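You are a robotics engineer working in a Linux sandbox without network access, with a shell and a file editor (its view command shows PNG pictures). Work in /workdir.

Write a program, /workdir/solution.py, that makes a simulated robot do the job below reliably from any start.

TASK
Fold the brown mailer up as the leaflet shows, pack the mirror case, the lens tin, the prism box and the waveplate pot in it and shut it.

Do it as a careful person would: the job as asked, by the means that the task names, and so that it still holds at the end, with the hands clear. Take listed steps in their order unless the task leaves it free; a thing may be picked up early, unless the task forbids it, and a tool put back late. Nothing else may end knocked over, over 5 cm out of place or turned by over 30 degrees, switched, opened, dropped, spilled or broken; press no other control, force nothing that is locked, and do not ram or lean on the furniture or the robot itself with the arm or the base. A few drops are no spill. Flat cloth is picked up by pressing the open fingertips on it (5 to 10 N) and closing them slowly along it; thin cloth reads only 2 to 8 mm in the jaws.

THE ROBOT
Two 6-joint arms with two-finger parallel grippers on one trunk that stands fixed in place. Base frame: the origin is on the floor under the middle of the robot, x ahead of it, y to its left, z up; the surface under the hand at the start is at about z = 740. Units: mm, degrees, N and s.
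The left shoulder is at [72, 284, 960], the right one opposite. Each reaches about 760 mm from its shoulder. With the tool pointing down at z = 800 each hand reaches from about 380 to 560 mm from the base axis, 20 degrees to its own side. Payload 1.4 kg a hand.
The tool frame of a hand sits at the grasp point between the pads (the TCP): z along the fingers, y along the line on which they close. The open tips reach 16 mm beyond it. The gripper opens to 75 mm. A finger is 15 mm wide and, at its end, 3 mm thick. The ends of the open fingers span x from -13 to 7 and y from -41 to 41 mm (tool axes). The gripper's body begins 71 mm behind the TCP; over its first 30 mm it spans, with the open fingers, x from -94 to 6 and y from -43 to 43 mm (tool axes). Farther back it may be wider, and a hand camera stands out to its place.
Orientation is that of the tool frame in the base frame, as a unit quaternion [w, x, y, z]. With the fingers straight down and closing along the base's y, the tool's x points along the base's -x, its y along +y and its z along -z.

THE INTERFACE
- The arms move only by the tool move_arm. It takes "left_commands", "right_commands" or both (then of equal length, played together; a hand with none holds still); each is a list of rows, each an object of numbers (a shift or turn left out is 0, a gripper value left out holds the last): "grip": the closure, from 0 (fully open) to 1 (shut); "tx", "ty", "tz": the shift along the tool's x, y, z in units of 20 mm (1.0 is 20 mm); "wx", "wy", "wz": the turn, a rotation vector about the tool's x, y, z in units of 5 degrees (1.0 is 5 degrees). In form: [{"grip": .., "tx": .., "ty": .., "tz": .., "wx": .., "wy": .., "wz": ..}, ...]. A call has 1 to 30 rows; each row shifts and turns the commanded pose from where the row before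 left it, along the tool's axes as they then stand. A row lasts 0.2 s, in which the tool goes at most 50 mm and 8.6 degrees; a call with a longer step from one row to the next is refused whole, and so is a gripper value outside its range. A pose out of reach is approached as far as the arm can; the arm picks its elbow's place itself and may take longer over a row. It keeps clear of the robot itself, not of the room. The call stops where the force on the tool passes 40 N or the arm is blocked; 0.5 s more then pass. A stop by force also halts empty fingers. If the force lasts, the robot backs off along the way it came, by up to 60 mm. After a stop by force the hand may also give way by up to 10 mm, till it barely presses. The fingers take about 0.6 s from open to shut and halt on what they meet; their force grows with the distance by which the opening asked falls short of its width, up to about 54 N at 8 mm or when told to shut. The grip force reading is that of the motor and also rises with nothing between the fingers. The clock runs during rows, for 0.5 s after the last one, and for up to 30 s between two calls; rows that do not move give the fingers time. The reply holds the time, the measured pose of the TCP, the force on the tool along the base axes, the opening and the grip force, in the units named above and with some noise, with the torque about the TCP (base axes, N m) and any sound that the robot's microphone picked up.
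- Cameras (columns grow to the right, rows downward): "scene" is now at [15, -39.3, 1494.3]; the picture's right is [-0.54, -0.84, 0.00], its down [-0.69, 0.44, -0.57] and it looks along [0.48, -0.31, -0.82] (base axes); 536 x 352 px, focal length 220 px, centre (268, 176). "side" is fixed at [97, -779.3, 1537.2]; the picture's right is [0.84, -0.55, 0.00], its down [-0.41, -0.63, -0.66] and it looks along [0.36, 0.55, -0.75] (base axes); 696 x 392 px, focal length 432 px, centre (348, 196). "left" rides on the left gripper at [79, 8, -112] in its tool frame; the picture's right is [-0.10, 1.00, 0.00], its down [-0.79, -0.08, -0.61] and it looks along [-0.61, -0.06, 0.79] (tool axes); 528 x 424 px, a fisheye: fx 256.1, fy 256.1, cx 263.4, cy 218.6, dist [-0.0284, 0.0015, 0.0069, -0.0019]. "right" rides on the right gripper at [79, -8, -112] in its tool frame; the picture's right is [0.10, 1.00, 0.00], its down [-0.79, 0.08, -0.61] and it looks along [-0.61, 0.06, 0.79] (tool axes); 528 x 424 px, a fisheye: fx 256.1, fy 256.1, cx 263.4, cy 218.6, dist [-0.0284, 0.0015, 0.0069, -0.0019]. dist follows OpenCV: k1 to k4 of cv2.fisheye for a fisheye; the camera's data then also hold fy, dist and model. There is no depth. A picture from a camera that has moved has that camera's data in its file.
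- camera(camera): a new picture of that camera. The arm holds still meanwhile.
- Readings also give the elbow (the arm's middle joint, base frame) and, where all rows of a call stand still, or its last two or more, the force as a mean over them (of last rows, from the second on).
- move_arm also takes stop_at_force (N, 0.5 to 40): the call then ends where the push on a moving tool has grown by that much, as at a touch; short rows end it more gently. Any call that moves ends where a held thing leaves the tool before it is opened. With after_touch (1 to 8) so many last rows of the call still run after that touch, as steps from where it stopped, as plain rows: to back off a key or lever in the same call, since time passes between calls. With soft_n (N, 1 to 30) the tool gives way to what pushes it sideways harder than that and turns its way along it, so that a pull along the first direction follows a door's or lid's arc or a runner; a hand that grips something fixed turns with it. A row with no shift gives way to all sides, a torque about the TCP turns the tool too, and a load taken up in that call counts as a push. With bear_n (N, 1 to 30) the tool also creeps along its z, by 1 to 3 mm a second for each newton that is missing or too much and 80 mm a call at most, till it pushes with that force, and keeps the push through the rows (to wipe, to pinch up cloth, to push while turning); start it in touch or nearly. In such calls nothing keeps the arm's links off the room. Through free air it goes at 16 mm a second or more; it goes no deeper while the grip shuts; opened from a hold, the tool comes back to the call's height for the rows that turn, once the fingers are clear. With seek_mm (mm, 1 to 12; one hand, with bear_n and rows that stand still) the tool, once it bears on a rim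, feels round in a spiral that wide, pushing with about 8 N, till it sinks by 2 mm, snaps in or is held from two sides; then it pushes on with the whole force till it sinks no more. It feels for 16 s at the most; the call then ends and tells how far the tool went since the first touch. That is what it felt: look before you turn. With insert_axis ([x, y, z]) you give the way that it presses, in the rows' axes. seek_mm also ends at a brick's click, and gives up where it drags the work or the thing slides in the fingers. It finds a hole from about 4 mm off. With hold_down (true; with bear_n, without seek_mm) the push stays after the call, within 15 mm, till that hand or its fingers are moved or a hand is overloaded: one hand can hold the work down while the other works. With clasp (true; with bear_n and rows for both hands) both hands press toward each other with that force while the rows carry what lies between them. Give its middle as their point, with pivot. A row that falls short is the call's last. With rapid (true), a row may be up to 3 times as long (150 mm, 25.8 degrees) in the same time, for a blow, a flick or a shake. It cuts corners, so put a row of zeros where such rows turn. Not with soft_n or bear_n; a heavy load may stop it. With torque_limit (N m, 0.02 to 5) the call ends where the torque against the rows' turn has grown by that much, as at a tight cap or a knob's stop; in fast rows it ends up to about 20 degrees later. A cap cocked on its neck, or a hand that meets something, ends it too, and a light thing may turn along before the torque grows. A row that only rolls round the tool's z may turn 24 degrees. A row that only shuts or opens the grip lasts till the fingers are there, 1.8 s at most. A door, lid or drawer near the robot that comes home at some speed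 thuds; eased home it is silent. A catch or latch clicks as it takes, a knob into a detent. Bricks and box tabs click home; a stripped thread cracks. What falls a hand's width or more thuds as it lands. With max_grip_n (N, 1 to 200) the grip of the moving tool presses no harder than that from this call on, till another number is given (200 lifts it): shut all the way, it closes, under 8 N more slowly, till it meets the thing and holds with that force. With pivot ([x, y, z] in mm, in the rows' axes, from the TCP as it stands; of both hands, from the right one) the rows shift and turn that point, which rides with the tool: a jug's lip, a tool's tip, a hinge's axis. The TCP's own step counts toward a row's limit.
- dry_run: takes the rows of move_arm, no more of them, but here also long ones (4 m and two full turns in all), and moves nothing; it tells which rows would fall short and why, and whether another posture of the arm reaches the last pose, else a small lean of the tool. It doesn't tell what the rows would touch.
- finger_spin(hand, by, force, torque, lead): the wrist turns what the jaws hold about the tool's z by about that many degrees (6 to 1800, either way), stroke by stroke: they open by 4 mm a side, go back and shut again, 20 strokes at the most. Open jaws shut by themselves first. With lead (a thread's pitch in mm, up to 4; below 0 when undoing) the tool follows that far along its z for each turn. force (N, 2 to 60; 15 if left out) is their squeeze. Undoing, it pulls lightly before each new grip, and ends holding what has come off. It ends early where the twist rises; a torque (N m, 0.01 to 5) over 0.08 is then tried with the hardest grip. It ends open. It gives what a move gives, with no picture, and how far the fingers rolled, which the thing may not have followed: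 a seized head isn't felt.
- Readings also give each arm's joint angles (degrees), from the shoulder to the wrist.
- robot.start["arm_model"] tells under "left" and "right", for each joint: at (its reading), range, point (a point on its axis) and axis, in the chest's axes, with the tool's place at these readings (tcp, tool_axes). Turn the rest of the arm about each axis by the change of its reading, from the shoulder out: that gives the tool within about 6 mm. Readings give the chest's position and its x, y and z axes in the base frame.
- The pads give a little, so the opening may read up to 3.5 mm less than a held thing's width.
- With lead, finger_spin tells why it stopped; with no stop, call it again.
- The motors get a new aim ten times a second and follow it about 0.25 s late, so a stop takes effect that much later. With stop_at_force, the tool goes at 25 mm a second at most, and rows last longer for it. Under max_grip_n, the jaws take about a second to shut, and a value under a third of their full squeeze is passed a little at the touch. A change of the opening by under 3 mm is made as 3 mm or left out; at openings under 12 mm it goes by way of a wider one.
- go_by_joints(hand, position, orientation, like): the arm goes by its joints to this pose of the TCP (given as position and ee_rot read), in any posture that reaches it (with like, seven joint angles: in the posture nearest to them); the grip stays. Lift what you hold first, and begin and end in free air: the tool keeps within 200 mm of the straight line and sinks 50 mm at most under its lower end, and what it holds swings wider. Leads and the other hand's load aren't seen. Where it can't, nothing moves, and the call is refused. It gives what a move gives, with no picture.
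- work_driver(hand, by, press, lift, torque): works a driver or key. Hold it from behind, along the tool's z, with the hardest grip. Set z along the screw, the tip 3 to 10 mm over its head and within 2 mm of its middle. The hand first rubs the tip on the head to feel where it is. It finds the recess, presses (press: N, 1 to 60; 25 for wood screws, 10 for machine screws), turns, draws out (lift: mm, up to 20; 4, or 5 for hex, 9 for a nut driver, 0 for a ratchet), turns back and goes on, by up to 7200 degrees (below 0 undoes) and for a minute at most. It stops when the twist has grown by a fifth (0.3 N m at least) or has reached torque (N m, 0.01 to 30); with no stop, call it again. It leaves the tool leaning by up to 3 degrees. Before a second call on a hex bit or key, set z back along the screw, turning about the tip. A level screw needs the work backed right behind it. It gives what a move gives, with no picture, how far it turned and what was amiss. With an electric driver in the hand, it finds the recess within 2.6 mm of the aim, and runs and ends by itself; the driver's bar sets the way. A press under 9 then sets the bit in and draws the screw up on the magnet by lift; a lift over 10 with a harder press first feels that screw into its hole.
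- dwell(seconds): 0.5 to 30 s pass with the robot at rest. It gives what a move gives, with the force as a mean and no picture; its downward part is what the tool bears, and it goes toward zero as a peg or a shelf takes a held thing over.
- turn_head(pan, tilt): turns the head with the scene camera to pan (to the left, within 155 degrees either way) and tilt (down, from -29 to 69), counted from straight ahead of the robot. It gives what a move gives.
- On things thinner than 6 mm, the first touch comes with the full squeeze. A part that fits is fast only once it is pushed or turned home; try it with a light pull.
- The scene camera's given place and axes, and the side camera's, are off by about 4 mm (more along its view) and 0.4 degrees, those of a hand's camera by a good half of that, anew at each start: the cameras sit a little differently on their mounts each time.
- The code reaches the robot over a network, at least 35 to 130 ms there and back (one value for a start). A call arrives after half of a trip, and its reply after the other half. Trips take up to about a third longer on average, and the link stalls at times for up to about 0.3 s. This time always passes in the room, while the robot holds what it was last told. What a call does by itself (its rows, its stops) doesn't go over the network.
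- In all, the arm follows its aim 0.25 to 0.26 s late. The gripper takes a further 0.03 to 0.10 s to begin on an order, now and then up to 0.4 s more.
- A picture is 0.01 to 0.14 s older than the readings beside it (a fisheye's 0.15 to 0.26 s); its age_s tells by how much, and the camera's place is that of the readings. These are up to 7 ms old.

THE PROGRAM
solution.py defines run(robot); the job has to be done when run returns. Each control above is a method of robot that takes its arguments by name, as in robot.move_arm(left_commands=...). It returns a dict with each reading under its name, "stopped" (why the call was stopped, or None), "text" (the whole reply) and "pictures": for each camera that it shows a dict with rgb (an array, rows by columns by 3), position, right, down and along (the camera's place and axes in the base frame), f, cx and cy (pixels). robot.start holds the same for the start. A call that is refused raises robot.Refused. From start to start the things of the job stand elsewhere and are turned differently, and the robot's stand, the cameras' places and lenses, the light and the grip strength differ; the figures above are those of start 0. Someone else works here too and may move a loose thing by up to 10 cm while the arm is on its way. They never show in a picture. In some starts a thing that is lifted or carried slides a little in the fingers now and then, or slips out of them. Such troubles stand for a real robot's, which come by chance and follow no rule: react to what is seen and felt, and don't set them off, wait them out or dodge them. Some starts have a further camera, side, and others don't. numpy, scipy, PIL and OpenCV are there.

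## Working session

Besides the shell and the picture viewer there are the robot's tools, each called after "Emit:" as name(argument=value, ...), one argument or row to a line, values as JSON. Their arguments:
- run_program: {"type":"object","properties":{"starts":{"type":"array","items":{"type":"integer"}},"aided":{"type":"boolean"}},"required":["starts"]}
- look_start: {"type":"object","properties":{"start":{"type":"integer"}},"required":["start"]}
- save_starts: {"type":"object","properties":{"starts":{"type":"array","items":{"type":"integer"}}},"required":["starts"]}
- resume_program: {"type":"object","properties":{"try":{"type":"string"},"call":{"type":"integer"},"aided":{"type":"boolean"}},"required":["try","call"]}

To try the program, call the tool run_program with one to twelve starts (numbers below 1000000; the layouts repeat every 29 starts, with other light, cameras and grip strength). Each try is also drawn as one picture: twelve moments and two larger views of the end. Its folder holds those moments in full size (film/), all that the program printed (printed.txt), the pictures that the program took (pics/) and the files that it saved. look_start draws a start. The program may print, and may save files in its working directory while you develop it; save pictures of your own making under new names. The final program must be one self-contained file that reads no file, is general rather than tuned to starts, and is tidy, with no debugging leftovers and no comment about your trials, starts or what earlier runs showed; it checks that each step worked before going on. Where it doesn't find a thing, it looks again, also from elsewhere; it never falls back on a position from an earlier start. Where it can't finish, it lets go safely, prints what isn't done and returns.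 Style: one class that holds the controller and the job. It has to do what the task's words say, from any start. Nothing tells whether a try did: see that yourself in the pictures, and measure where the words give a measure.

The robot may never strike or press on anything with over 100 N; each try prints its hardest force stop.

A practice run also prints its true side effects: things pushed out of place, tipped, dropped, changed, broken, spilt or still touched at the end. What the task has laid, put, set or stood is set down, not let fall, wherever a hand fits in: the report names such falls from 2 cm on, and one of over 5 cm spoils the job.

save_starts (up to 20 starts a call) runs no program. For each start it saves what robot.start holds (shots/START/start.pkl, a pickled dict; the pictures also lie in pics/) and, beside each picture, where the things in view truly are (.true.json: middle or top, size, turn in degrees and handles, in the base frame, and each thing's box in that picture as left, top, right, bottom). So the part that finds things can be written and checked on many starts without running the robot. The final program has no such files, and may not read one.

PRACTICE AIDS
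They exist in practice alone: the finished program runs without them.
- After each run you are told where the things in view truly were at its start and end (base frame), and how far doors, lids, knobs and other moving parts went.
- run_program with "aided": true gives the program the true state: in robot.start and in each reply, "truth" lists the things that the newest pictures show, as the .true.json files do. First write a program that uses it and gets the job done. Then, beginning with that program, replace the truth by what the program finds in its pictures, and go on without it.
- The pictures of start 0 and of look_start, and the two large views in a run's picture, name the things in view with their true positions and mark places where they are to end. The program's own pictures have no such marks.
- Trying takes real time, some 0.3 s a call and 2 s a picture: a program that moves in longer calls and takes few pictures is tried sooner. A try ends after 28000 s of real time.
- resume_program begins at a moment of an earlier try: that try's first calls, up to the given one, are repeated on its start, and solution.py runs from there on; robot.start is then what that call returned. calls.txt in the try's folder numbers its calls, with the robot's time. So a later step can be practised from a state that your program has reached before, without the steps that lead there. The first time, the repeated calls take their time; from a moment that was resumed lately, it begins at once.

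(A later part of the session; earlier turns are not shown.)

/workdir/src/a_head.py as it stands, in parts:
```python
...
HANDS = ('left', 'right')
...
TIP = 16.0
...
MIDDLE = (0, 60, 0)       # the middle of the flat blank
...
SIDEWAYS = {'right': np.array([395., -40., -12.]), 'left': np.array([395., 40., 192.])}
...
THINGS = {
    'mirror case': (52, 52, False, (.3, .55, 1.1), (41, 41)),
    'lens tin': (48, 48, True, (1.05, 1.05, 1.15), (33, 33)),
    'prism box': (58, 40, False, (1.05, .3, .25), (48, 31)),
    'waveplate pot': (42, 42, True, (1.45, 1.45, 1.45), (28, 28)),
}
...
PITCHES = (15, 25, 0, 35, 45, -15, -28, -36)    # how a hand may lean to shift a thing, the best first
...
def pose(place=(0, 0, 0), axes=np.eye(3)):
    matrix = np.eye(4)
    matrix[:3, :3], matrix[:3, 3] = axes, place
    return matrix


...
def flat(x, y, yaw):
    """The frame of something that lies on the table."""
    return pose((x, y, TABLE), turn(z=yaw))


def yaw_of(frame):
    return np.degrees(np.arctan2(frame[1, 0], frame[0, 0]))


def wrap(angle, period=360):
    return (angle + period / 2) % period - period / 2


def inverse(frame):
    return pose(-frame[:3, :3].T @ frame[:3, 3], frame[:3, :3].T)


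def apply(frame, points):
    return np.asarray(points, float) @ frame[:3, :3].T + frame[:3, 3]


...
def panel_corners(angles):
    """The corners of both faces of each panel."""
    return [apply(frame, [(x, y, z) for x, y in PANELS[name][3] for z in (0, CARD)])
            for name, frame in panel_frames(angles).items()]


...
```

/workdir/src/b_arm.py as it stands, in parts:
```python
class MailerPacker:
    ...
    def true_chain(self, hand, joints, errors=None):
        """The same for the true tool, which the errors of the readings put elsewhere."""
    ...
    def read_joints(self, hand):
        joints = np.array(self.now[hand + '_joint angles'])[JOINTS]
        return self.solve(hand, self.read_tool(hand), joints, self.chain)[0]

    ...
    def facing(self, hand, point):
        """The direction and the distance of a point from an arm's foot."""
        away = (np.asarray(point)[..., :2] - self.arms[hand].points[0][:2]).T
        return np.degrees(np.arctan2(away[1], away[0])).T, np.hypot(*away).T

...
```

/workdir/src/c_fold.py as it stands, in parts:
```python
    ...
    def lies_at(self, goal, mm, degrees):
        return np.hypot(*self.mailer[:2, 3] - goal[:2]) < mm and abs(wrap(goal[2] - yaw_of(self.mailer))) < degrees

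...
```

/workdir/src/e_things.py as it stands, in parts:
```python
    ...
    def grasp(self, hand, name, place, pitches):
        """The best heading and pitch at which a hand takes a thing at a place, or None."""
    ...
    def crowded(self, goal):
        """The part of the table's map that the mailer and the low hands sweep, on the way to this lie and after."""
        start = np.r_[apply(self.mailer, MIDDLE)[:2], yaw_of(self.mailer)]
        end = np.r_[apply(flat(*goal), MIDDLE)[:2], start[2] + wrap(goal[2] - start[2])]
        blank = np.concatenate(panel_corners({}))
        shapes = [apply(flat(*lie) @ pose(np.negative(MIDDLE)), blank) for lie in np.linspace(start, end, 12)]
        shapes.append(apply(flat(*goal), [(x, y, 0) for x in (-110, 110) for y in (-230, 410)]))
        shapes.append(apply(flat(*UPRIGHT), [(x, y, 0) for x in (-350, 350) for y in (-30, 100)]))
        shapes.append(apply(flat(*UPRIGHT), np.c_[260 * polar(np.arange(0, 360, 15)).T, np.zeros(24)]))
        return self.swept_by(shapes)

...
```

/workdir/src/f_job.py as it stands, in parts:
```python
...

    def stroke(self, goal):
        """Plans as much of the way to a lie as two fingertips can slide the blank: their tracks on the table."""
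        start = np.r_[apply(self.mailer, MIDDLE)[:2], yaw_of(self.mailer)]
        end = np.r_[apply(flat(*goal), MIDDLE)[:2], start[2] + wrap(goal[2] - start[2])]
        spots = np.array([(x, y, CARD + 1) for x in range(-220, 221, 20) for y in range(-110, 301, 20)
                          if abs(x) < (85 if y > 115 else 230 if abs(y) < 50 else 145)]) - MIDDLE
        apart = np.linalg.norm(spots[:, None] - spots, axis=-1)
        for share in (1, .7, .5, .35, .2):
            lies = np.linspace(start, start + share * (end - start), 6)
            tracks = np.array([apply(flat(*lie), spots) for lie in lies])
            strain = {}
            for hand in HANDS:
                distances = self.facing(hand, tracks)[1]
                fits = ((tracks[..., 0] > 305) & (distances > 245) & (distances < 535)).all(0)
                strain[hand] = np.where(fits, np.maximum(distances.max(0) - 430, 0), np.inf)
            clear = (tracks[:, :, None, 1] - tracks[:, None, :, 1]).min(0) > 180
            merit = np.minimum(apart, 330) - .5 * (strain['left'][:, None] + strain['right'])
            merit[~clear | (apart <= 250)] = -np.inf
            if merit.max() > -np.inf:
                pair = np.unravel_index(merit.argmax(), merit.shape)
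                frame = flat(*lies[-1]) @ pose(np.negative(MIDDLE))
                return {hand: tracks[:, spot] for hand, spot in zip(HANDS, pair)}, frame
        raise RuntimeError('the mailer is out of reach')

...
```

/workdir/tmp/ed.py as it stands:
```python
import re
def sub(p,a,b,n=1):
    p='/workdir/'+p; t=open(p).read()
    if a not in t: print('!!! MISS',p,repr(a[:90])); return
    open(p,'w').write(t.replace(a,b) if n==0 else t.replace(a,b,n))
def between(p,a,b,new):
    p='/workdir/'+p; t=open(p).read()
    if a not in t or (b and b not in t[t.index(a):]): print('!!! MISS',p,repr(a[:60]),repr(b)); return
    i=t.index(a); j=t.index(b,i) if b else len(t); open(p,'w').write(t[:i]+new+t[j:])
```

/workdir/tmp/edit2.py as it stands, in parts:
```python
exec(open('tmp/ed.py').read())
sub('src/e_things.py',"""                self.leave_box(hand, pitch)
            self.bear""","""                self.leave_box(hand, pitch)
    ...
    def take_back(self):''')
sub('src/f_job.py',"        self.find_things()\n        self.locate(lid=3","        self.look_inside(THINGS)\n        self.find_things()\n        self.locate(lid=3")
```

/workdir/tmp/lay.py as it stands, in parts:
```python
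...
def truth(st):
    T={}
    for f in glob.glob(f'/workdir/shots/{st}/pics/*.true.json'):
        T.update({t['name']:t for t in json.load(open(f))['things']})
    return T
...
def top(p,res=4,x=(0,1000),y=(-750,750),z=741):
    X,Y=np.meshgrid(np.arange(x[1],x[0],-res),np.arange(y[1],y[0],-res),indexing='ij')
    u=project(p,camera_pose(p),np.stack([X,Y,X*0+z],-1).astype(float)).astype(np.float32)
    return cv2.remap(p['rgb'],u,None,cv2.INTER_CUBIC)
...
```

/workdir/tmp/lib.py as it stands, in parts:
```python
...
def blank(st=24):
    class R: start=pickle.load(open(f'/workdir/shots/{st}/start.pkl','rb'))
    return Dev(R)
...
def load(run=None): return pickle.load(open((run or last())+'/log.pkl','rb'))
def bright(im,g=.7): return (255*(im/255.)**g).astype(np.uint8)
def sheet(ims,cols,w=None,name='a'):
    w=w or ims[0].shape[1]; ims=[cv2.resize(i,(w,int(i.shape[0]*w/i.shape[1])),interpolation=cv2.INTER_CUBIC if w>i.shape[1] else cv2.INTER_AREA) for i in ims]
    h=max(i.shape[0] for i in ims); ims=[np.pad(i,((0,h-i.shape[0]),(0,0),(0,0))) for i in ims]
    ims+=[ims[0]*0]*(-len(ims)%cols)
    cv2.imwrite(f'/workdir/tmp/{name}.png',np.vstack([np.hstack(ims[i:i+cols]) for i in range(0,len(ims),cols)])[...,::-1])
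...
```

```bash
cd /workdir && cat > tmp/m1.py <<'EOF'
exec(open('/workdir/tmp/lib.py').read())
r='/workdir/runs/089_start327/pics/'
sheet([bright(cv2.imread(r+f)[...,::-1]) for f in ('115_scene.png','117_right.png','139_scene.png','156_right.png')],4,420)
L=load('/workdir/runs/090_start319')
s=blank()
for e in L:
    if 71<=e['call']<=76:
        m=e['T']['brown mailer']; s.now=e['now']
        for h in HANDS: s.arms[h].errors=e['errors'][h]
        F=inverse(flat(*m['centre'][:2],m['yaw']))
        print(e['call'],m['centre'],m['yaw'],[apply(F@s.true_chain(h,s.read_joints(h))[0],(0,0,TIP)).round(0) for h in HANDS],e['now']['left_torque'])
print([ (e['call'],e['T']['brown mailer']['centre'],e['T']['brown mailer']['yaw']) for e in L if 86<=e['call']<=90])
print(L[73]['reply']['text'][:900])
EOF
python3 tmp/m1.py; cat tmp/lay.py | head -30; nproc
```

```text
71 [538.0, -261.0, 741.0] 85.0 [array([ 78., 232.,  18.]), array([-77., -49.,  16.])] [0.01, 0.0, -0.01]
72 [538.0, -261.0, 741.0] 85.0 [array([ 83., 233.,   2.]), array([-76., -46.,   4.])] [-0.04, 0.06, -0.03]
73 [436.0, -139.0, 741.0] 28.0 [array([157., 229.,   3.]), array([-73.,   8.,   3.])] [-0.01, 0.07, -0.05]
74 [428.0, -130.0, 742.0] 25.0 [array([167., 227.,   3.]), array([-74.,  12.,   4.])] [-0.02, 0.03, 0.04]
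75 [428.0, -130.0, 742.0] 25.0 [array([167., 227.,   3.]), array([-74.,  12.,   4.])] [0.0, 0.04, 0.02]
76 [428.0, -130.0, 742.0] 25.0 [array([166., 228.,   3.]), array([-74.,  12.,   4.])] [0.01, 0.0, -0.03]
[(86, [428.0, -130.0, 742.0], 25.0), (87, [428.0, -130.0, 742.0], 25.0), (88, [428.0, -130.0, 742.0], 25.0), (89, [428.0, -130.0, 742.0], 25.0), (90, [428.0, -130.0, 742.0], 25.0)]
clock: 122.1
left_position: [478.4, 142.7, 759.4]
left_ee_rot: [0.137, 0.151, 0.978, -0.033]
left_contact_force: [0.7, 0.1, -0.7]
left_torque: [-0.02, 0.03, 0.04]
left_width: 0.0
left_finger_force: 0.1
left_joint angles: [20.1, 46.6, 0.0, 90.6, 26.7, 89.3, 2.6]
left_elbow: [259.0, 227.0, 1141.0]
right_position: [353.6, -146.7, 759.6]
right_ee_rot: [0.015, -0.202, 0.979, 0.025]
right_contact_force: [-0.4, -0.1, -0.3]
right_torque: [-0.05, 0.04, -0.02]
right_width: 0.0
right_finger_force: 37.3
right_joint angles: [26.0, 36.9, 0.0, 109.2, 31.5, 87.7, 2.8]
right_elbow: [220.0, -222.1, 1171.0]
left joints allow a turn about the tool's z of: [120.0, -120.0]
right joints allow a turn about the tool's z of: [120.0, -120.0]
chest position: [-0.3, 0.1, 960.1]
chest axes: [[1.0, 0.0, 0.0], [0.0, 1.0, 0.0], [0.0, 0.0, 1.0]]
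head pan, tilt: [-0.1, 60.0]
stops so far: 1, the hardest at 40 N
stopped in
exec(open('/workdir/tmp/lib.py').read())
import json
def truth(st):
    T={}
    for f in glob.glob(f'/workdir/shots/{st}/pics/*.true.json'):
        T.update({t['name']:t for t in json.load(open(f))['things']})
    return T
def start(st): return pickle.load(open(f'/workdir/shots/{st}/start.pkl','rb'))
def top(p,res=4,x=(0,1000),y=(-750,750),z=741):
    X,Y=np.meshgrid(np.arange(x[1],x[0],-res),np.arange(y[1],y[0],-res),indexing='ij')
    u=project(p,camera_pose(p),np.stack([X,Y,X*0+z],-1).astype(float)).astype(np.float32)
    return cv2.remap(p['rgb'],u,None,cv2.INTER_CUBIC)
if __name__=='__main__':
    ims=[]
    for st in range(29):
        S=start(st); T=truth(st); im=bright(top(S['pictures']['scene'])); m=T['brown mailer']
        cv2.putText(im,f"{st}: {m['centre'][0]:.0f},{m['centre'][1]:.0f},{m['yaw']:.0f}",(3,14),0,.5,(255,255,0),1); ims.append(im)
        print(st,m['centre'][:2],m['yaw'],[(k[:4],[int(v) for v in T[k]['centre'][:2]]) for k in ('mirror case','lens tin','prism box','waveplate pot') if k in T],np.round(S['head pan, tilt']),'side' in S['pictures'])
    sheet(ims,5)
2
```

View /workdir/tmp/a.png

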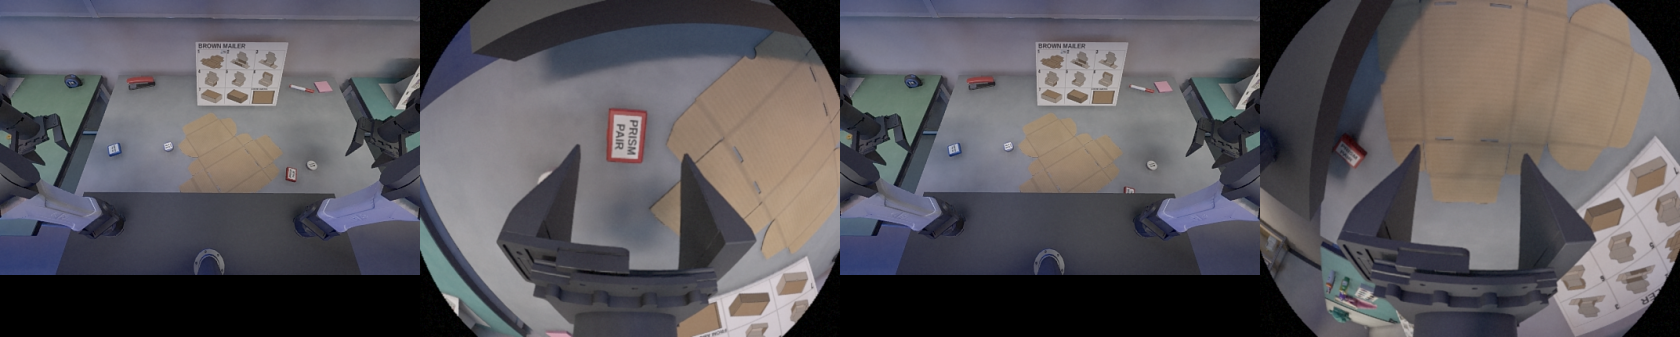

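```bash
cd /workdir && cat > tmp/m2.py <<'EOF'
__name__='x'
exec(open('/workdir/tmp/lay.py').read())
L=load('/workdir/runs/090_start319'); s=blank(0)
e=[e for e in L if e['call']==68][0]; p=e['reply']['pictures']['scene']
im=bright(top(p,2)).copy()
s.mailer=flat(538,-261,85); tracks,frame=s.stroke(SIDEWAYS['right']); print(frame[:2,3],yaw_of(frame))
a=np.r_[apply(s.mailer,MIDDLE)[:2],85]; b=np.r_[apply(frame,MIDDLE)[:2],yaw_of(frame)]
px=lambda q:np.c_[(750-q[:,1])/2,(1000-q[:,0])/2].astype(np.int32)
for lie in np.linspace(a,b,8):
    for c in panel_corners({}): cv2.polylines(im,[px(apply(flat(*lie)@pose(np.negative(MIDDLE)),c))],True,(255,255,0),1)
for h in HANDS: cv2.polylines(im,[px(tracks[h])],False,(255,0,0),2)
# reach map
xs=np.arange(150,800,25); ys=np.arange(-750,1,25); m=np.full((len(xs),len(ys),3),40,np.uint8); s.things={}
for i,x in enumerate(xs):
    for j,y in enumerate(ys):
        d=s.facing('right',(x,y))[1]
        if 260<x and 250<d<520: n=4
        elif d>760: n=0
        else: n=sum(s.grasp('right','prism box',np.array([x,y,a],float),PITCHES) is not None for a in (0,45,90,135))
        m[i,j]=(255-63*n,63*n,0)
m=cv2.resize(m[::-1,::-1],None,fx=20,fy=20,interpolation=cv2.INTER_NEAREST).copy()
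for st in range(29):
    T=truth(st)
    for k in THINGS:
        if k in T:
            x,y=T[k]['centre'][:2]; cv2.circle(m,(int(abs(y)*.8+10),int((775-x)*.8+10)),3,(0,0,255) if THINGS[k][2] else (0,0,0),-1)
sheet([im,m],2,750)
EOF
time python3 tmp/m2.py
```

```text
[395. -40.] -12.0
real	1m29.986s
user	1m30.045s
sys	0m0.076s
```

View /workdir/tmp/a.png

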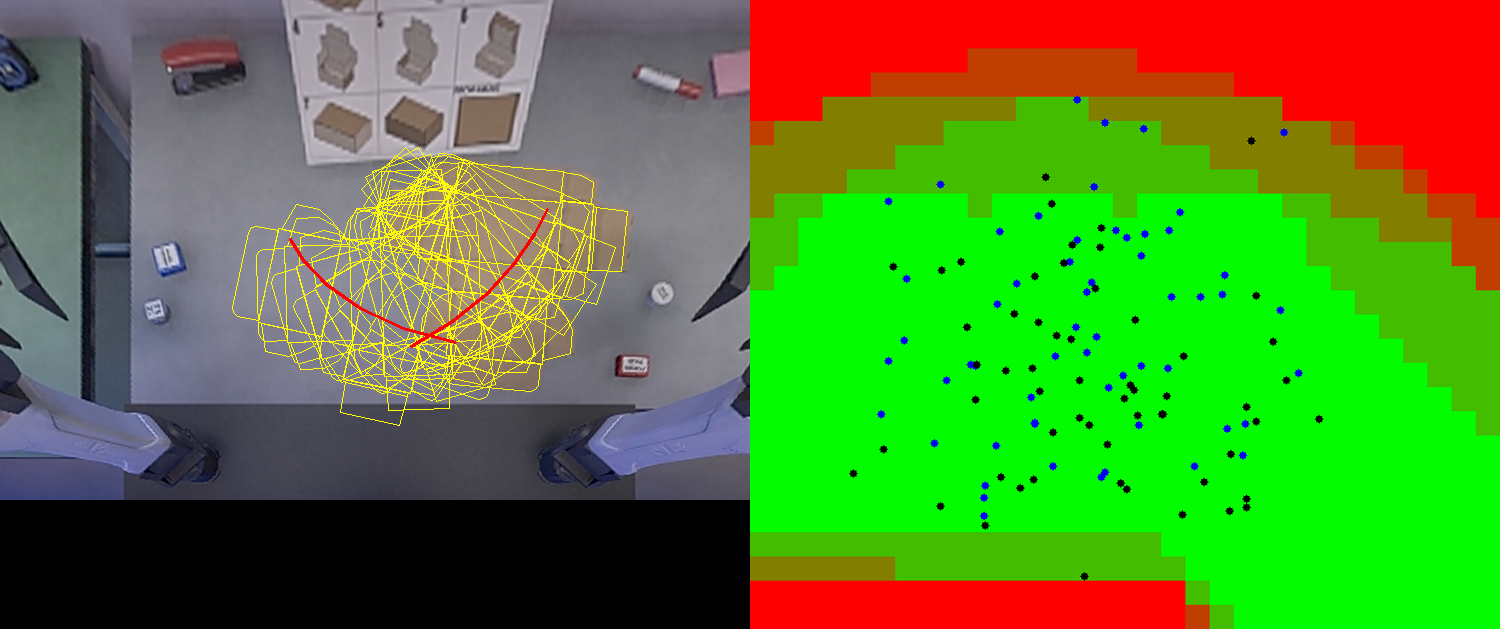

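```bash
cd /workdir && sed -n 104,186p solution.py && sed -n 718,812p solution.py && sed -n 1020,1114p solution.py && sed -n 270,286p solution.py && cat dev/fault.py
```

```text
def pose(place=(0, 0, 0), axes=np.eye(3)):
    matrix = np.eye(4)
    matrix[:3, :3], matrix[:3, 3] = axes, place
    return matrix


def turn(x=0., y=0., z=0.):
    """The rotation matrix of a rotation vector in degrees."""
    return cv2.Rodrigues(np.radians(np.array([x, y, z], float)))[0]


def turn_of(axes):
    """The rotation vector, in degrees, of a rotation matrix."""
    return np.degrees(Rotation.from_matrix(axes[:3, :3]).as_rotvec())


def shift(values):
    """The pose of three shifts and a rotation vector."""
    return pose(values[:3], turn(*values[3:]))


def flat(x, y, yaw):
    """The frame of something that lies on the table."""
    return pose((x, y, TABLE), turn(z=yaw))


def yaw_of(frame):
    return np.degrees(np.arctan2(frame[1, 0], frame[0, 0]))


def wrap(angle, period=360):
    return (angle + period / 2) % period - period / 2


def inverse(frame):
    return pose(-frame[:3, :3].T @ frame[:3, 3], frame[:3, :3].T)


def apply(frame, points):
    return np.asarray(points, float) @ frame[:3, :3].T + frame[:3, 3]


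def unit(vector):
    vector = np.asarray(vector, float)
    return vector / (np.linalg.norm(vector, axis=-1, keepdims=True) + 1e-12)


def polar(angle):
    return np.array([np.cos(np.radians(angle)), np.sin(np.radians(angle))])


def lean(heading, x=0., y=0.):
    """Tool axes: fingers down, the gripper's body toward the heading, then leant toward x and y."""
    return turn(-y, x) @ turn(z=heading) @ np.diag([-1., 1., -1.])


def aim(point, axes, force=(0, 0, 0), width=None, finger=0.):
    """A waypoint: a fingertip at a point, pushing with a force. finger is the tip's y on the tool."""
    place = np.asarray(point, float) - axes @ (0, finger, TIP)
    return SimpleNamespace(pose=pose(place, axes), force=np.asarray(force, float), width=width)


def blend(first, second, share):
    """The waypoint part of the way from one waypoint to another."""
    a, b = first.pose, second.pose
    axes = a[:3, :3] @ turn(*share * turn_of(inverse(a) @ b))
    tips = apply(a, (0, 0, TIP)) * (1 - share) + apply(b, (0, 0, TIP)) * share
    return aim(tips, axes, first.force * (1 - share) + second.force * share,
               first.width * (1 - share) + second.width * share)


def swept(hinge, axis, angle, radius, behind=0.):
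    """A point on a panel that has turned up about a hinge, or behind it, and the panel's normal there.

    axis is the level direction in which the panel points at an angle of zero.
    """
    (cos, sin), axis, up = polar(angle), np.asarray(axis, float), np.array([0, 0, 1.])
    along, normal = cos * axis + sin * up, cos * up - sin * axis
    return hinge + radius * along - behind * normal, normal, along


def camera_pose(picture):
    # ------------------------------------------------------------------ holding the mailer

    def assign(self, worker):
        """Mirrors the waypoints for this hand to work on its own side. Gives it and the holding hand."""
        self.side = SIDE[worker]
        return worker, OTHER[worker]

    def hold(self, hand, point, axes, force, **spreads):
        """Pins the mailer to the table with shut fingertips, and looks whether it still lies as it did."""
        for _ in range(3):
            self.swing({hand: aim((*point[:2], 125), axes, width=0)})
            self.move({hand: [aim(np.add(point, (0, 0, 12)), axes)]})
            self.move({hand: [aim(point, axes), aim(point, axes, (0, 0, -force))]}, mm=5)
            before = self.mailer, self.angles
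            if self.locate(place=6, **spreads) and abs(self.miss(hand)[2]) < 10:
                self.mailer, self.angles = before     # measured without the arm's shadow
                return
            self.rise(hand, height=125)
        raise RuntimeError('the mailer cannot be held down')

    def rise(self, *hands, height=110.):
        """Takes the load off the fingertips and lifts them straight up."""
        paths = {}
        for hand in hands:
            tool = self.aimed(hand)
            x, y, z = apply(tool, (0, 0, TIP))
            paths[hand] = [aim((x, y, level), tool[:3, :3]) for level in (z + 3, max(TABLE + height, z + 3))]
        self.move(paths, WORLD)

    def pinching(self, height=35., force=(0, 0, 0), width=0., y=-67.):
        """The waypoint of the hand that holds the mailer by its front wall."""
        return aim((self.grip, y, height), lean(0, -10, -1), force, width)

    def pinch(self, hand, grip):
        """Takes the front wall between the fingers, at an X."""
        self.release()
        self.assign(OTHER[hand])
        self.grip = grip
        for _ in range(3):
            self.locate(back_wall=5, front_wall=3, lid=2)
            self.swing({hand: self.pinching(102, width=44, y=-72)})
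            self.move({hand: [self.pinching(width=44)]})
            self.move({hand: [self.pinching()]}, still=3)
            self.holder = hand
            if .8 < self.now[hand + '_width'] < 4.5 and abs(self.miss(hand)[2]) < 10:
                return
            self.unpinch()
        raise RuntimeError('the front wall does not come between the fingers')

    def unpinch(self):
        hand, self.holder = self.holder, None
        self.move({hand: [self.pinching()]})
        self.move({hand: [self.pinching(width=30)]}, still=2)
        self.move({hand: [self.pinching(102, width=30)]})

    def release(self):
        hand = self.holder
        if hand:
            self.unpinch()
            self.withdraw(hand)

    def take_hold(self, worker):
        """Pins the mailer by its front wall with the other hand, for this hand to work on its side."""
        holder = OTHER[worker]
        for _ in range(3):
            if not self.lies_at(UPRIGHT + (5, 0, 0), 22, 7):
                self.carry(holder, UPRIGHT + (10, 0, 0))
            elif self.holder == holder:
                return
            self.pinch(holder, -68)
            self.move({holder: [self.pinching(force=(0, 0, -15))]})
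            if self.locate(place=4, back_wall=3, front_wall=2):
                return
        raise RuntimeError('the mailer does not stay where it is held')

    def lies_at(self, goal, mm, degrees):
        return np.hypot(*self.mailer[:2, 3] - goal[:2]) < mm and abs(wrap(goal[2] - yaw_of(self.mailer))) < degrees

    def withdraw(self, hand):
        """Takes a hand that is above the mailer over to its own side."""
        self.swing({hand: aim((SIDE[hand] * self.side * 230, -60, 150), lean(90))})

    def carry(self, hand, goal):
        """Slides the mailer by its front wall to a place [x, y, yaw], and lets go of it."""
        if self.holder != hand:
            self.pinch(hand, -36)
        start = np.r_[self.mailer[:2, 3], yaw_of(self.mailer)]
        change = np.r_[goal[:2] - start[:2], wrap(goal[2] - start[2])]
        mirror = np.diag([self.side, 1., 1., 1.])
        path = [self.in_base(self.pinching(), flat(*start + change * share) @ mirror) for share in np.linspace(0, 1, 9)]
        self.move({hand: path}, WORLD, mm=20, degrees=4, still=1)
        self.mailer = flat(*goal)
        self.release()

    # ------------------------------------------------------------------ folding
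        self.withdraw(worker)

    def straighten(self):
        """Brings the box back to the table's middle if it has strayed, and lets go of its front wall."""
        if self.holder or not self.lies_at(UPRIGHT, 16, 5):
            self.carry(self.holder or self.first, UPRIGHT)
            self.locate(lid=4, left_wing=5, right_wing=5)

    def hold_wall(self, holder):
        """Pins the mailer by the top of a side wall, clear of the lid's way."""
        self.hold(holder, (-102.5, -3, 68), lean(90, -30, -5), 24, lid=2)

    def fold_wing(self, worker):
        """Overfolds a wing of the upright lid, so that it springs back to just past square."""
        def pushing(angle, heading, x, y, push, behind=4.):
            cos, sin = polar(angle)
            point = (96.6 + 36 * cos + behind * sin, 68 - 2.5 * push * cos - 36 * sin + behind * cos, 111)
            return aim(point, lean(heading, x, y), (-push * sin, -push * cos, 0), 0)

        self.straighten()
        worker, holder = self.assign(worker)
        if self.packed:
            self.hold_wall(holder)
        else:
            self.hold(holder, (-42, -24, 5), lean(0, -14, -4), 19, lid=2)
        self.swing({worker: aim((215, 20, 120), lean(65, 45, 0), width=0)})
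        self.move({worker: [aim((180, 88, 114), lean(65, 50, 8)), pushing(-20, 65, 50, 10, 0)]}, mm=18, degrees=4)
        self.move({worker: [pushing(*row) for row in (
            (0, 65, 50, 12, 2.5), (30, 65, 50, 14, 4), (60, 60, 50, 12, 4), (90, 55, 48, 5, 4),
            (120, 40, 48, -3, 4), (150, 22, 46, -18, 4), (168, 13, 40, -33, 4.2, 3))]}, mm=8, still=5)
        self.move({worker: [pushing(150, 22, 46, -18, 2.5), pushing(120, 40, 48, -3, .8), pushing(85, 55, 48, 5, 0),
                            aim((200, -10, 130), lean(60, 40, 0))]}, mm=15)
        self.rise(holder, height=130)
        self.withdraw(holder)

    def fold_tuck(self, worker):
        """Takes the tuck flap by its faces and folds it, while the lid bends back out of the way."""
        def gripping(lid, tuck, width, depth=33., pull=0.):
            hinge, normal, _ = swept((20, 68, 64.5), (0, 1, 0), 90 + lid, 129.6)
            point = swept(hinge, (0, 1, 0), 90 + lid + tuck, depth)[0]
            return aim(point, turn(lid + tuck) @ lean(180, 45), -pull * normal, width)

        self.straighten()
        worker, holder = self.assign(worker)
        self.hold_wall(holder)
        above = gripping(0, 0, 60, 80)
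        self.swing({worker: aim((200, 0, 250), lean(130, 40, 0), width=60)})
        self.move({worker: [above, gripping(0, 0, 60)]})
        self.move({worker: [gripping(0, 0, 0)]}, still=3)
        self.move({worker: [gripping(-.41 * tuck, tuck, 0, pull=3) for tuck in (15, 40, 65, 90, 110)]},
                  mm=10, degrees=4, still=3)
        self.move({worker: [gripping(-35, 85, 0, pull=1.5), gripping(-22, 60, 0)]}, mm=10)
        self.move({worker: [gripping(-22, 60, 40)]}, still=2)
        self.move({worker: [gripping(-22, 60, 40, 85), aim((220, 20, 230), lean(130, 40, 0))]})
        self.rise(holder, height=130)
        self.home()

    def shut_lid(self, worker):
        """Draws the lid down with one fingertip, while the other keeps the tuck flap folded till it is inside."""
        def hooking(lid, inset, out, tilt, width, push=0., behind=1.5, squeeze=0.):
            point, normal, along = swept((0, 68, 64.5), (0, 1, 0), 90 + lid, 129.6 - inset, behind)
            axes = turn(tilt) @ lean(180, out)
            return aim(point - 7 * axes[:, 0], axes, push * normal - squeeze * along, width, -width / 2)

        def spanning(lid, tuck, push, squeeze):
            ahead, below = 42 * polar(tuck)
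            rise = np.degrees(np.arcsin(below / 52))
            return hooking(lid, 52 * polar(rise)[0] - ahead, 25, lid - 90 + rise, 52, push, squeeze=squeeze)

        if self.angles['lid'] < 15:
            self.straighten()
        worker, holder = self.assign(worker)
        self.hold_wall(holder)
        self.swing({worker: aim((200, 60, 280), lean(150, 40, 0), width=75)})
        self.move({worker: [hooking(-22, -45, 45, 0, 75, behind=12), hooking(-22, 12, 45, 0, 75, behind=12)]})
        self.guide({worker: [hooking(*row) for row in (
            (-5, 16, 40, 0, 75, 1), (20, 16, 32, -5, 75, 1.8), (46, 15, 27, -12, 75, 1.8), (46, 15, 27, -12, 52, 1.8))]
            + [spanning(*row) for row in (
                (47, 75, 1.5, 2.5), (49, 95, 1.2, 4), (52, 110, 1.2, 5), (62, 112, 1.2, 5), (71, 108, 1.5, 5))]},
            (0, 1, 1), mm=8, degrees=4)
        for row in ((75, 46, 25, 14, 56, 2.5), (79, 46, 25, 0, 75, 2.8), (87, 46, 25, -5, 75, 4)):
            self.move({worker: [hooking(*row)]}, mm=8, degrees=4)
        self.rise(worker, holder, height=140)
        self.home(holder)
        self.press_lid(worker)
        self.home(worker)

    def press_lid(self, worker):
        def pressing(y, height, force=0.):
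            return aim((0, y, height), lean(150, 15, -5), (0, 0, -force), 0)

        self.swing({worker: pressing(-40, 160)})
        self.move({worker: [pressing(-45, 100, 3), pressing(-50, 68, 5), pressing(-50, 68, 8)]}, mm=8, still=2)
        self.rise(worker, height=140)



def panel_corners(angles):
    """The corners of both faces of each panel."""
    return [apply(frame, [(x, y, z) for x, y in PANELS[name][3] for z in (0, CARD)])
            for name, frame in panel_frames(angles).items()]


def panel_distances(angles, points):
    """How far points are from the nearest panel."""
    distances = []
    for name, frame in panel_frames(angles).items():
        local, outline = apply(inverse(frame), points), np.array(PANELS[name][3])
        distances.append(np.linalg.norm(local - np.clip(local, (*outline.min(0), 0), (*outline.max(0), CARD)), axis=-1))
    return np.min(distances, 0)


import random
SIZES={3:26,4:11,5:9,6:19,7:15,8:6,9:14,10:5,11:11,12:19,13:14,14:10,15:12,16:20,17:20,18:20,19:20,20:27}
class Faulty(Dev):
    countdown=None; chance=.45; only=None
    def call(s,name,**kw):
        r=super().call(name,**kw)
        if s.countdown is not None and name=='move_arm':
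            s.countdown-=1
            if s.countdown<=0:
                s.countdown=None; f=sys._getframe(1); where=[]
                while f and f.f_code.co_name!='attempt':
                    if f.f_code.co_name not in('send','move','<genexpr>'): where.append(f'{f.f_code.co_name}:{f.f_lineno}')
                    f=f.f_back
                if s.rng.random()<.6:
                    s.send({h:[(s.arms[h].command,s.read_tool(h),s.arms[h].width)]*2 for h in HANDS})
                    for h in HANDS:
                        c=s.log[-2]['now']; now=s.now; s.now=c; s.resync(h); s.now=now
                    where.append('(stop)')
                raise RuntimeError('INJECTED '+' '.join(where))
        return r
    def attempt(s,purpose,action,check,*a):
        k=[st[0] for st in s.steps()].index(purpose)
        if k not in s.seen and k in SIZES and (s.only is None or k in s.only) and s.rng.random()<s.chance: s.countdown=s.rng.randint(1,SIZES[k])
        s.seen.add(k)
        def act(*a):
            try: action(*a)
            finally: s.countdown=None
        return super().attempt(purpose,act,check,*a)
import sys
def job(robot):
    global D
    D=s=Faulty(robot); s.seen=set(); s.rng=random.Random(int(robot.start['pictures']['scene']['rgb'].sum())); s.go()
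```

```bash
cd /workdir && cat > tmp/m3.py <<'EOF'
__name__='x'
exec(open('/workdir/tmp/lay.py').read())
def pic(f):
    j=json.load(open(f[:-3]+'json')); j['rgb']=cv2.imread(f)[...,::-1].copy(); return j
print(json.load(open('/workdir/runs/089_start327/pics/006_scene.json')).keys())
s=blank(0); ims=[]
for st in range(300,329):
    run=glob.glob(f'/workdir/runs/08[789]_start{st}')[0]
    p=pic(sorted(glob.glob(run+'/pics/*_scene.png'))[1])
    im=bright(top(p,4,x=(200,900),y=(-500,500))).copy()
    m=truth(st%29)['brown mailer']; s.mailer=flat(*m['centre'][:2],m['yaw'])
    goal=SIDEWAYS[min(HANDS,key=lambda h:abs(wrap(SIDEWAYS[h][2]-m['yaw'])))]
    a=np.r_[apply(s.mailer,MIDDLE)[:2],m['yaw']]; b=np.r_[apply(flat(*goal),MIDDLE)[:2],a[2]+wrap(goal[2]-a[2])]
    px=lambda q:np.c_[(500-q[:,1])/4,(900-q[:,0])/4].astype(np.int32)
    mask=np.zeros(im.shape[:2],np.uint8)
    for lie in (s.way(goal,1,30) if hasattr(s,'way') else np.linspace(a,b,30)):
        for c in panel_corners({}): cv2.fillConvexPoly(mask,cv2.convexHull(px(apply(flat(*lie)@pose(np.negative(MIDDLE)),c))),1)
    cv2.drawContours(im,cv2.findContours(mask,0,1)[0],-1,(255,255,0),1)
    cv2.putText(im,str(st%29),(3,14),0,.5,(255,255,0),1); ims.append(im)
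sheet(ims,6,280)
EOF
python3 tmp/m3.py
```

```text
dict_keys(['position', 'right', 'down', 'along', 'f', 'cx', 'cy', 'age_s'])
```

View /workdir/tmp/a.png

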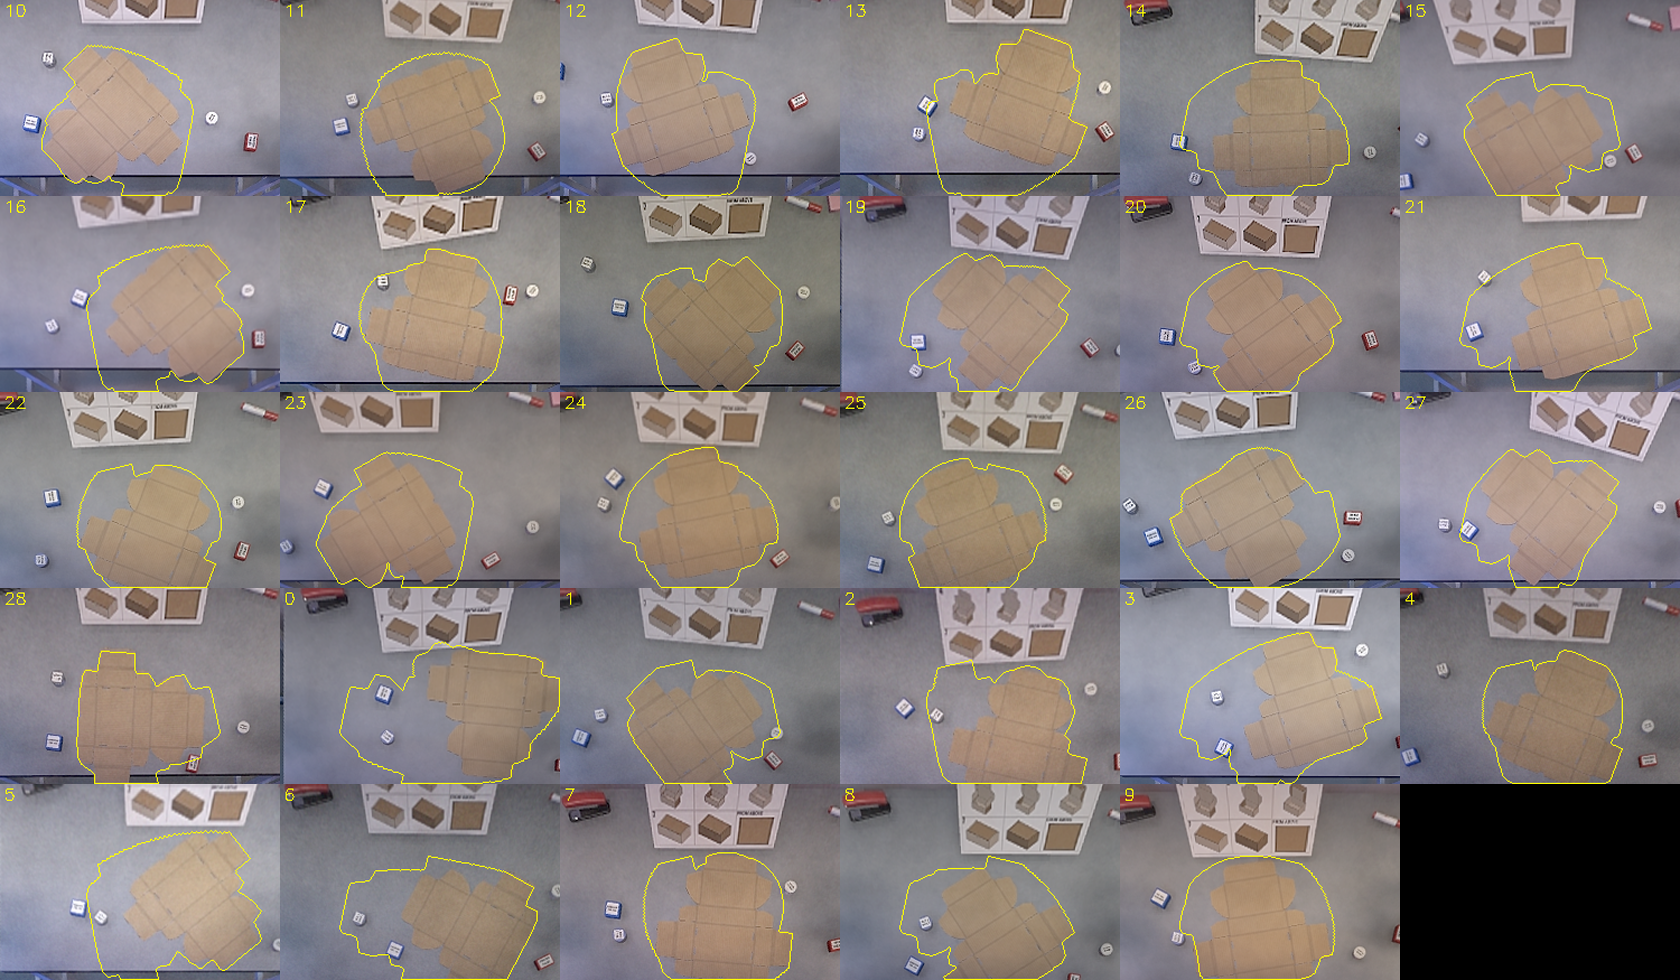

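```bash
cd /workdir && cp -r src old/src_089 && cat > tmp/e1.py <<'EOF'
exec(open('/workdir/tmp/ed.py').read())
# --- the blank's way
sub('src/f_job.py','''    def stroke(self, goal):
        """Plans as much of the way to a lie as two fingertips can slide the blank: their tracks on the table."""
        start = np.r_[apply(self.mailer, MIDDLE)[:2], yaw_of(self.mailer)]
        end = np.r_[apply(flat(*goal), MIDDLE)[:2], start[2] + wrap(goal[2] - start[2])]
''','''    def way(self, goal, shares):
        """The blank's frames at these shares of its way to a lie. Its corners do not swing out toward the leaflet."""
        start = np.r_[apply(self.mailer, MIDDLE)[:2], yaw_of(self.mailer)]
        end = np.r_[apply(flat(*goal), MIDDLE)[:2], start[2] + wrap(goal[2] - start[2])]
        frames = [flat(*start + share * (end - start)) @ pose(np.negative(MIDDLE)) for share in (0, 1, *shares)]
        corners = np.concatenate(panel_corners({}))
        first, last, *farthest = (apply(frame, corners)[:, 0].max() for frame in frames)
        return [pose((min(0, last + (1 - share) * max(first - last, 0) - x), 0, 0)) @ frame
                for share, frame, x in zip(shares, frames[2:], farthest)]

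    def stroke(self, goal):
        """Plans as much of the way to a lie as two fingertips can slide the blank: their tracks on the table."""
''')
sub('src/f_job.py','''230 if abs(y) < 50 else 145)]) - MIDDLE''','''230 if abs(y) < 50 else 145)])''')
sub('src/f_job.py','''            lies = np.linspace(start, start + share * (end - start), 6)
            tracks = np.array([apply(flat(*lie), spots) for lie in lies])
''','''            frames = self.way(goal, np.linspace(0, share, 6))
            tracks = np.array([apply(frame, spots) for frame in frames])
''')
sub('src/f_job.py','''                frame = flat(*lies[-1]) @ pose(np.negative(MIDDLE))
                return {hand: tracks[:, spot] for hand, spot in zip(HANDS, pair)}, frame
''','''                return {hand: tracks[:, spot] for hand, spot in zip(HANDS, pair)}, frames[-1]
''')
sub('src/e_things.py','''        start = np.r_[apply(self.mailer, MIDDLE)[:2], yaw_of(self.mailer)]
        end = np.r_[apply(flat(*goal), MIDDLE)[:2], start[2] + wrap(goal[2] - start[2])]
        blank = np.concatenate(panel_corners({}))
        shapes = [apply(flat(*lie) @ pose(np.negative(MIDDLE)), blank) for lie in np.linspace(start, end, 12)]
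''','''        blank = np.concatenate(panel_corners({}))
        shapes = [apply(frame, blank) for frame in self.way(goal, np.linspace(0, 1, 12))]
''')
EOF
python3 tmp/e1.py; sed -i 's/for lie in (s.way.*/for F in s.way(goal,np.linspace(0,1,30)):/; s/flat(\*lie)@pose(np.negative(MIDDLE))/F/' tmp/m3.py; python3 tmp/m3.py
cat > tmp/m4.py <<'EOF'
__name__='x'
exec(open('/workdir/tmp/lay.py').read())
src=''.join(open(f).read() for f in sorted(glob.glob('/workdir/old/src_089/[a-y]_*.py'))); G={}; exec(src,G)
s=blank(0); o=G['MailerPacker'](s.robot)
for st in range(29):
    m=truth(st)['brown mailer']; goal=SIDEWAYS[min(HANDS,key=lambda h:abs(wrap(SIDEWAYS[h][2]-m['yaw'])))]; out=[]
    for r in (o,s):
        r.mailer=flat(*m['centre'][:2],m['yaw']); n=[]; near=999
        try:
            while not r.lies_at(goal,14,4.5) and len(n)<8:
                t,f=r.stroke(goal); r.mailer=f; n.append(int(np.linalg.norm(t['left'][0]-t['right'][0])))
        except RuntimeError as e: n.append('X')
        out.append(n)
    print(st,out,end=' | ')
EOF
python3 tmp/m4.py
```

```text
dict_keys(['position', 'right', 'down', 'along', 'f', 'cx', 'cy', 'age_s'])
0 [[322], [322]] | 1 [[341], [341]] | 2 [[325], [325]] | 3 [[288], [288]] | 4 [[332], [332]] | 5 [[340, 335], [340, 349]] | 6 [[345], [345]] | 7 [[325], [325]] | 8 [[328], [328]] | 9 [[325], [325]] | 10 [[335], [335]] | 11 [[322], [322]] | 12 [[325], [325]] | 13 [[325], [325]] | 14 [[288], [288]] | 15 [[335], [335]] | 16 [[323], [323]] | 17 [[325], [325]] | 18 [[332], [332]] | 19 [[332], [332]] | 20 [[332], [332]] | 21 [[325], [325]] | 22 [[332], [332]] | 23 [[335], [335]] | 24 [[312], [312]] | 25 [[340], [340]] | 26 [[331], [331]] | 27 [[332], [332]] | 28 [[340], [340]] | 
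```

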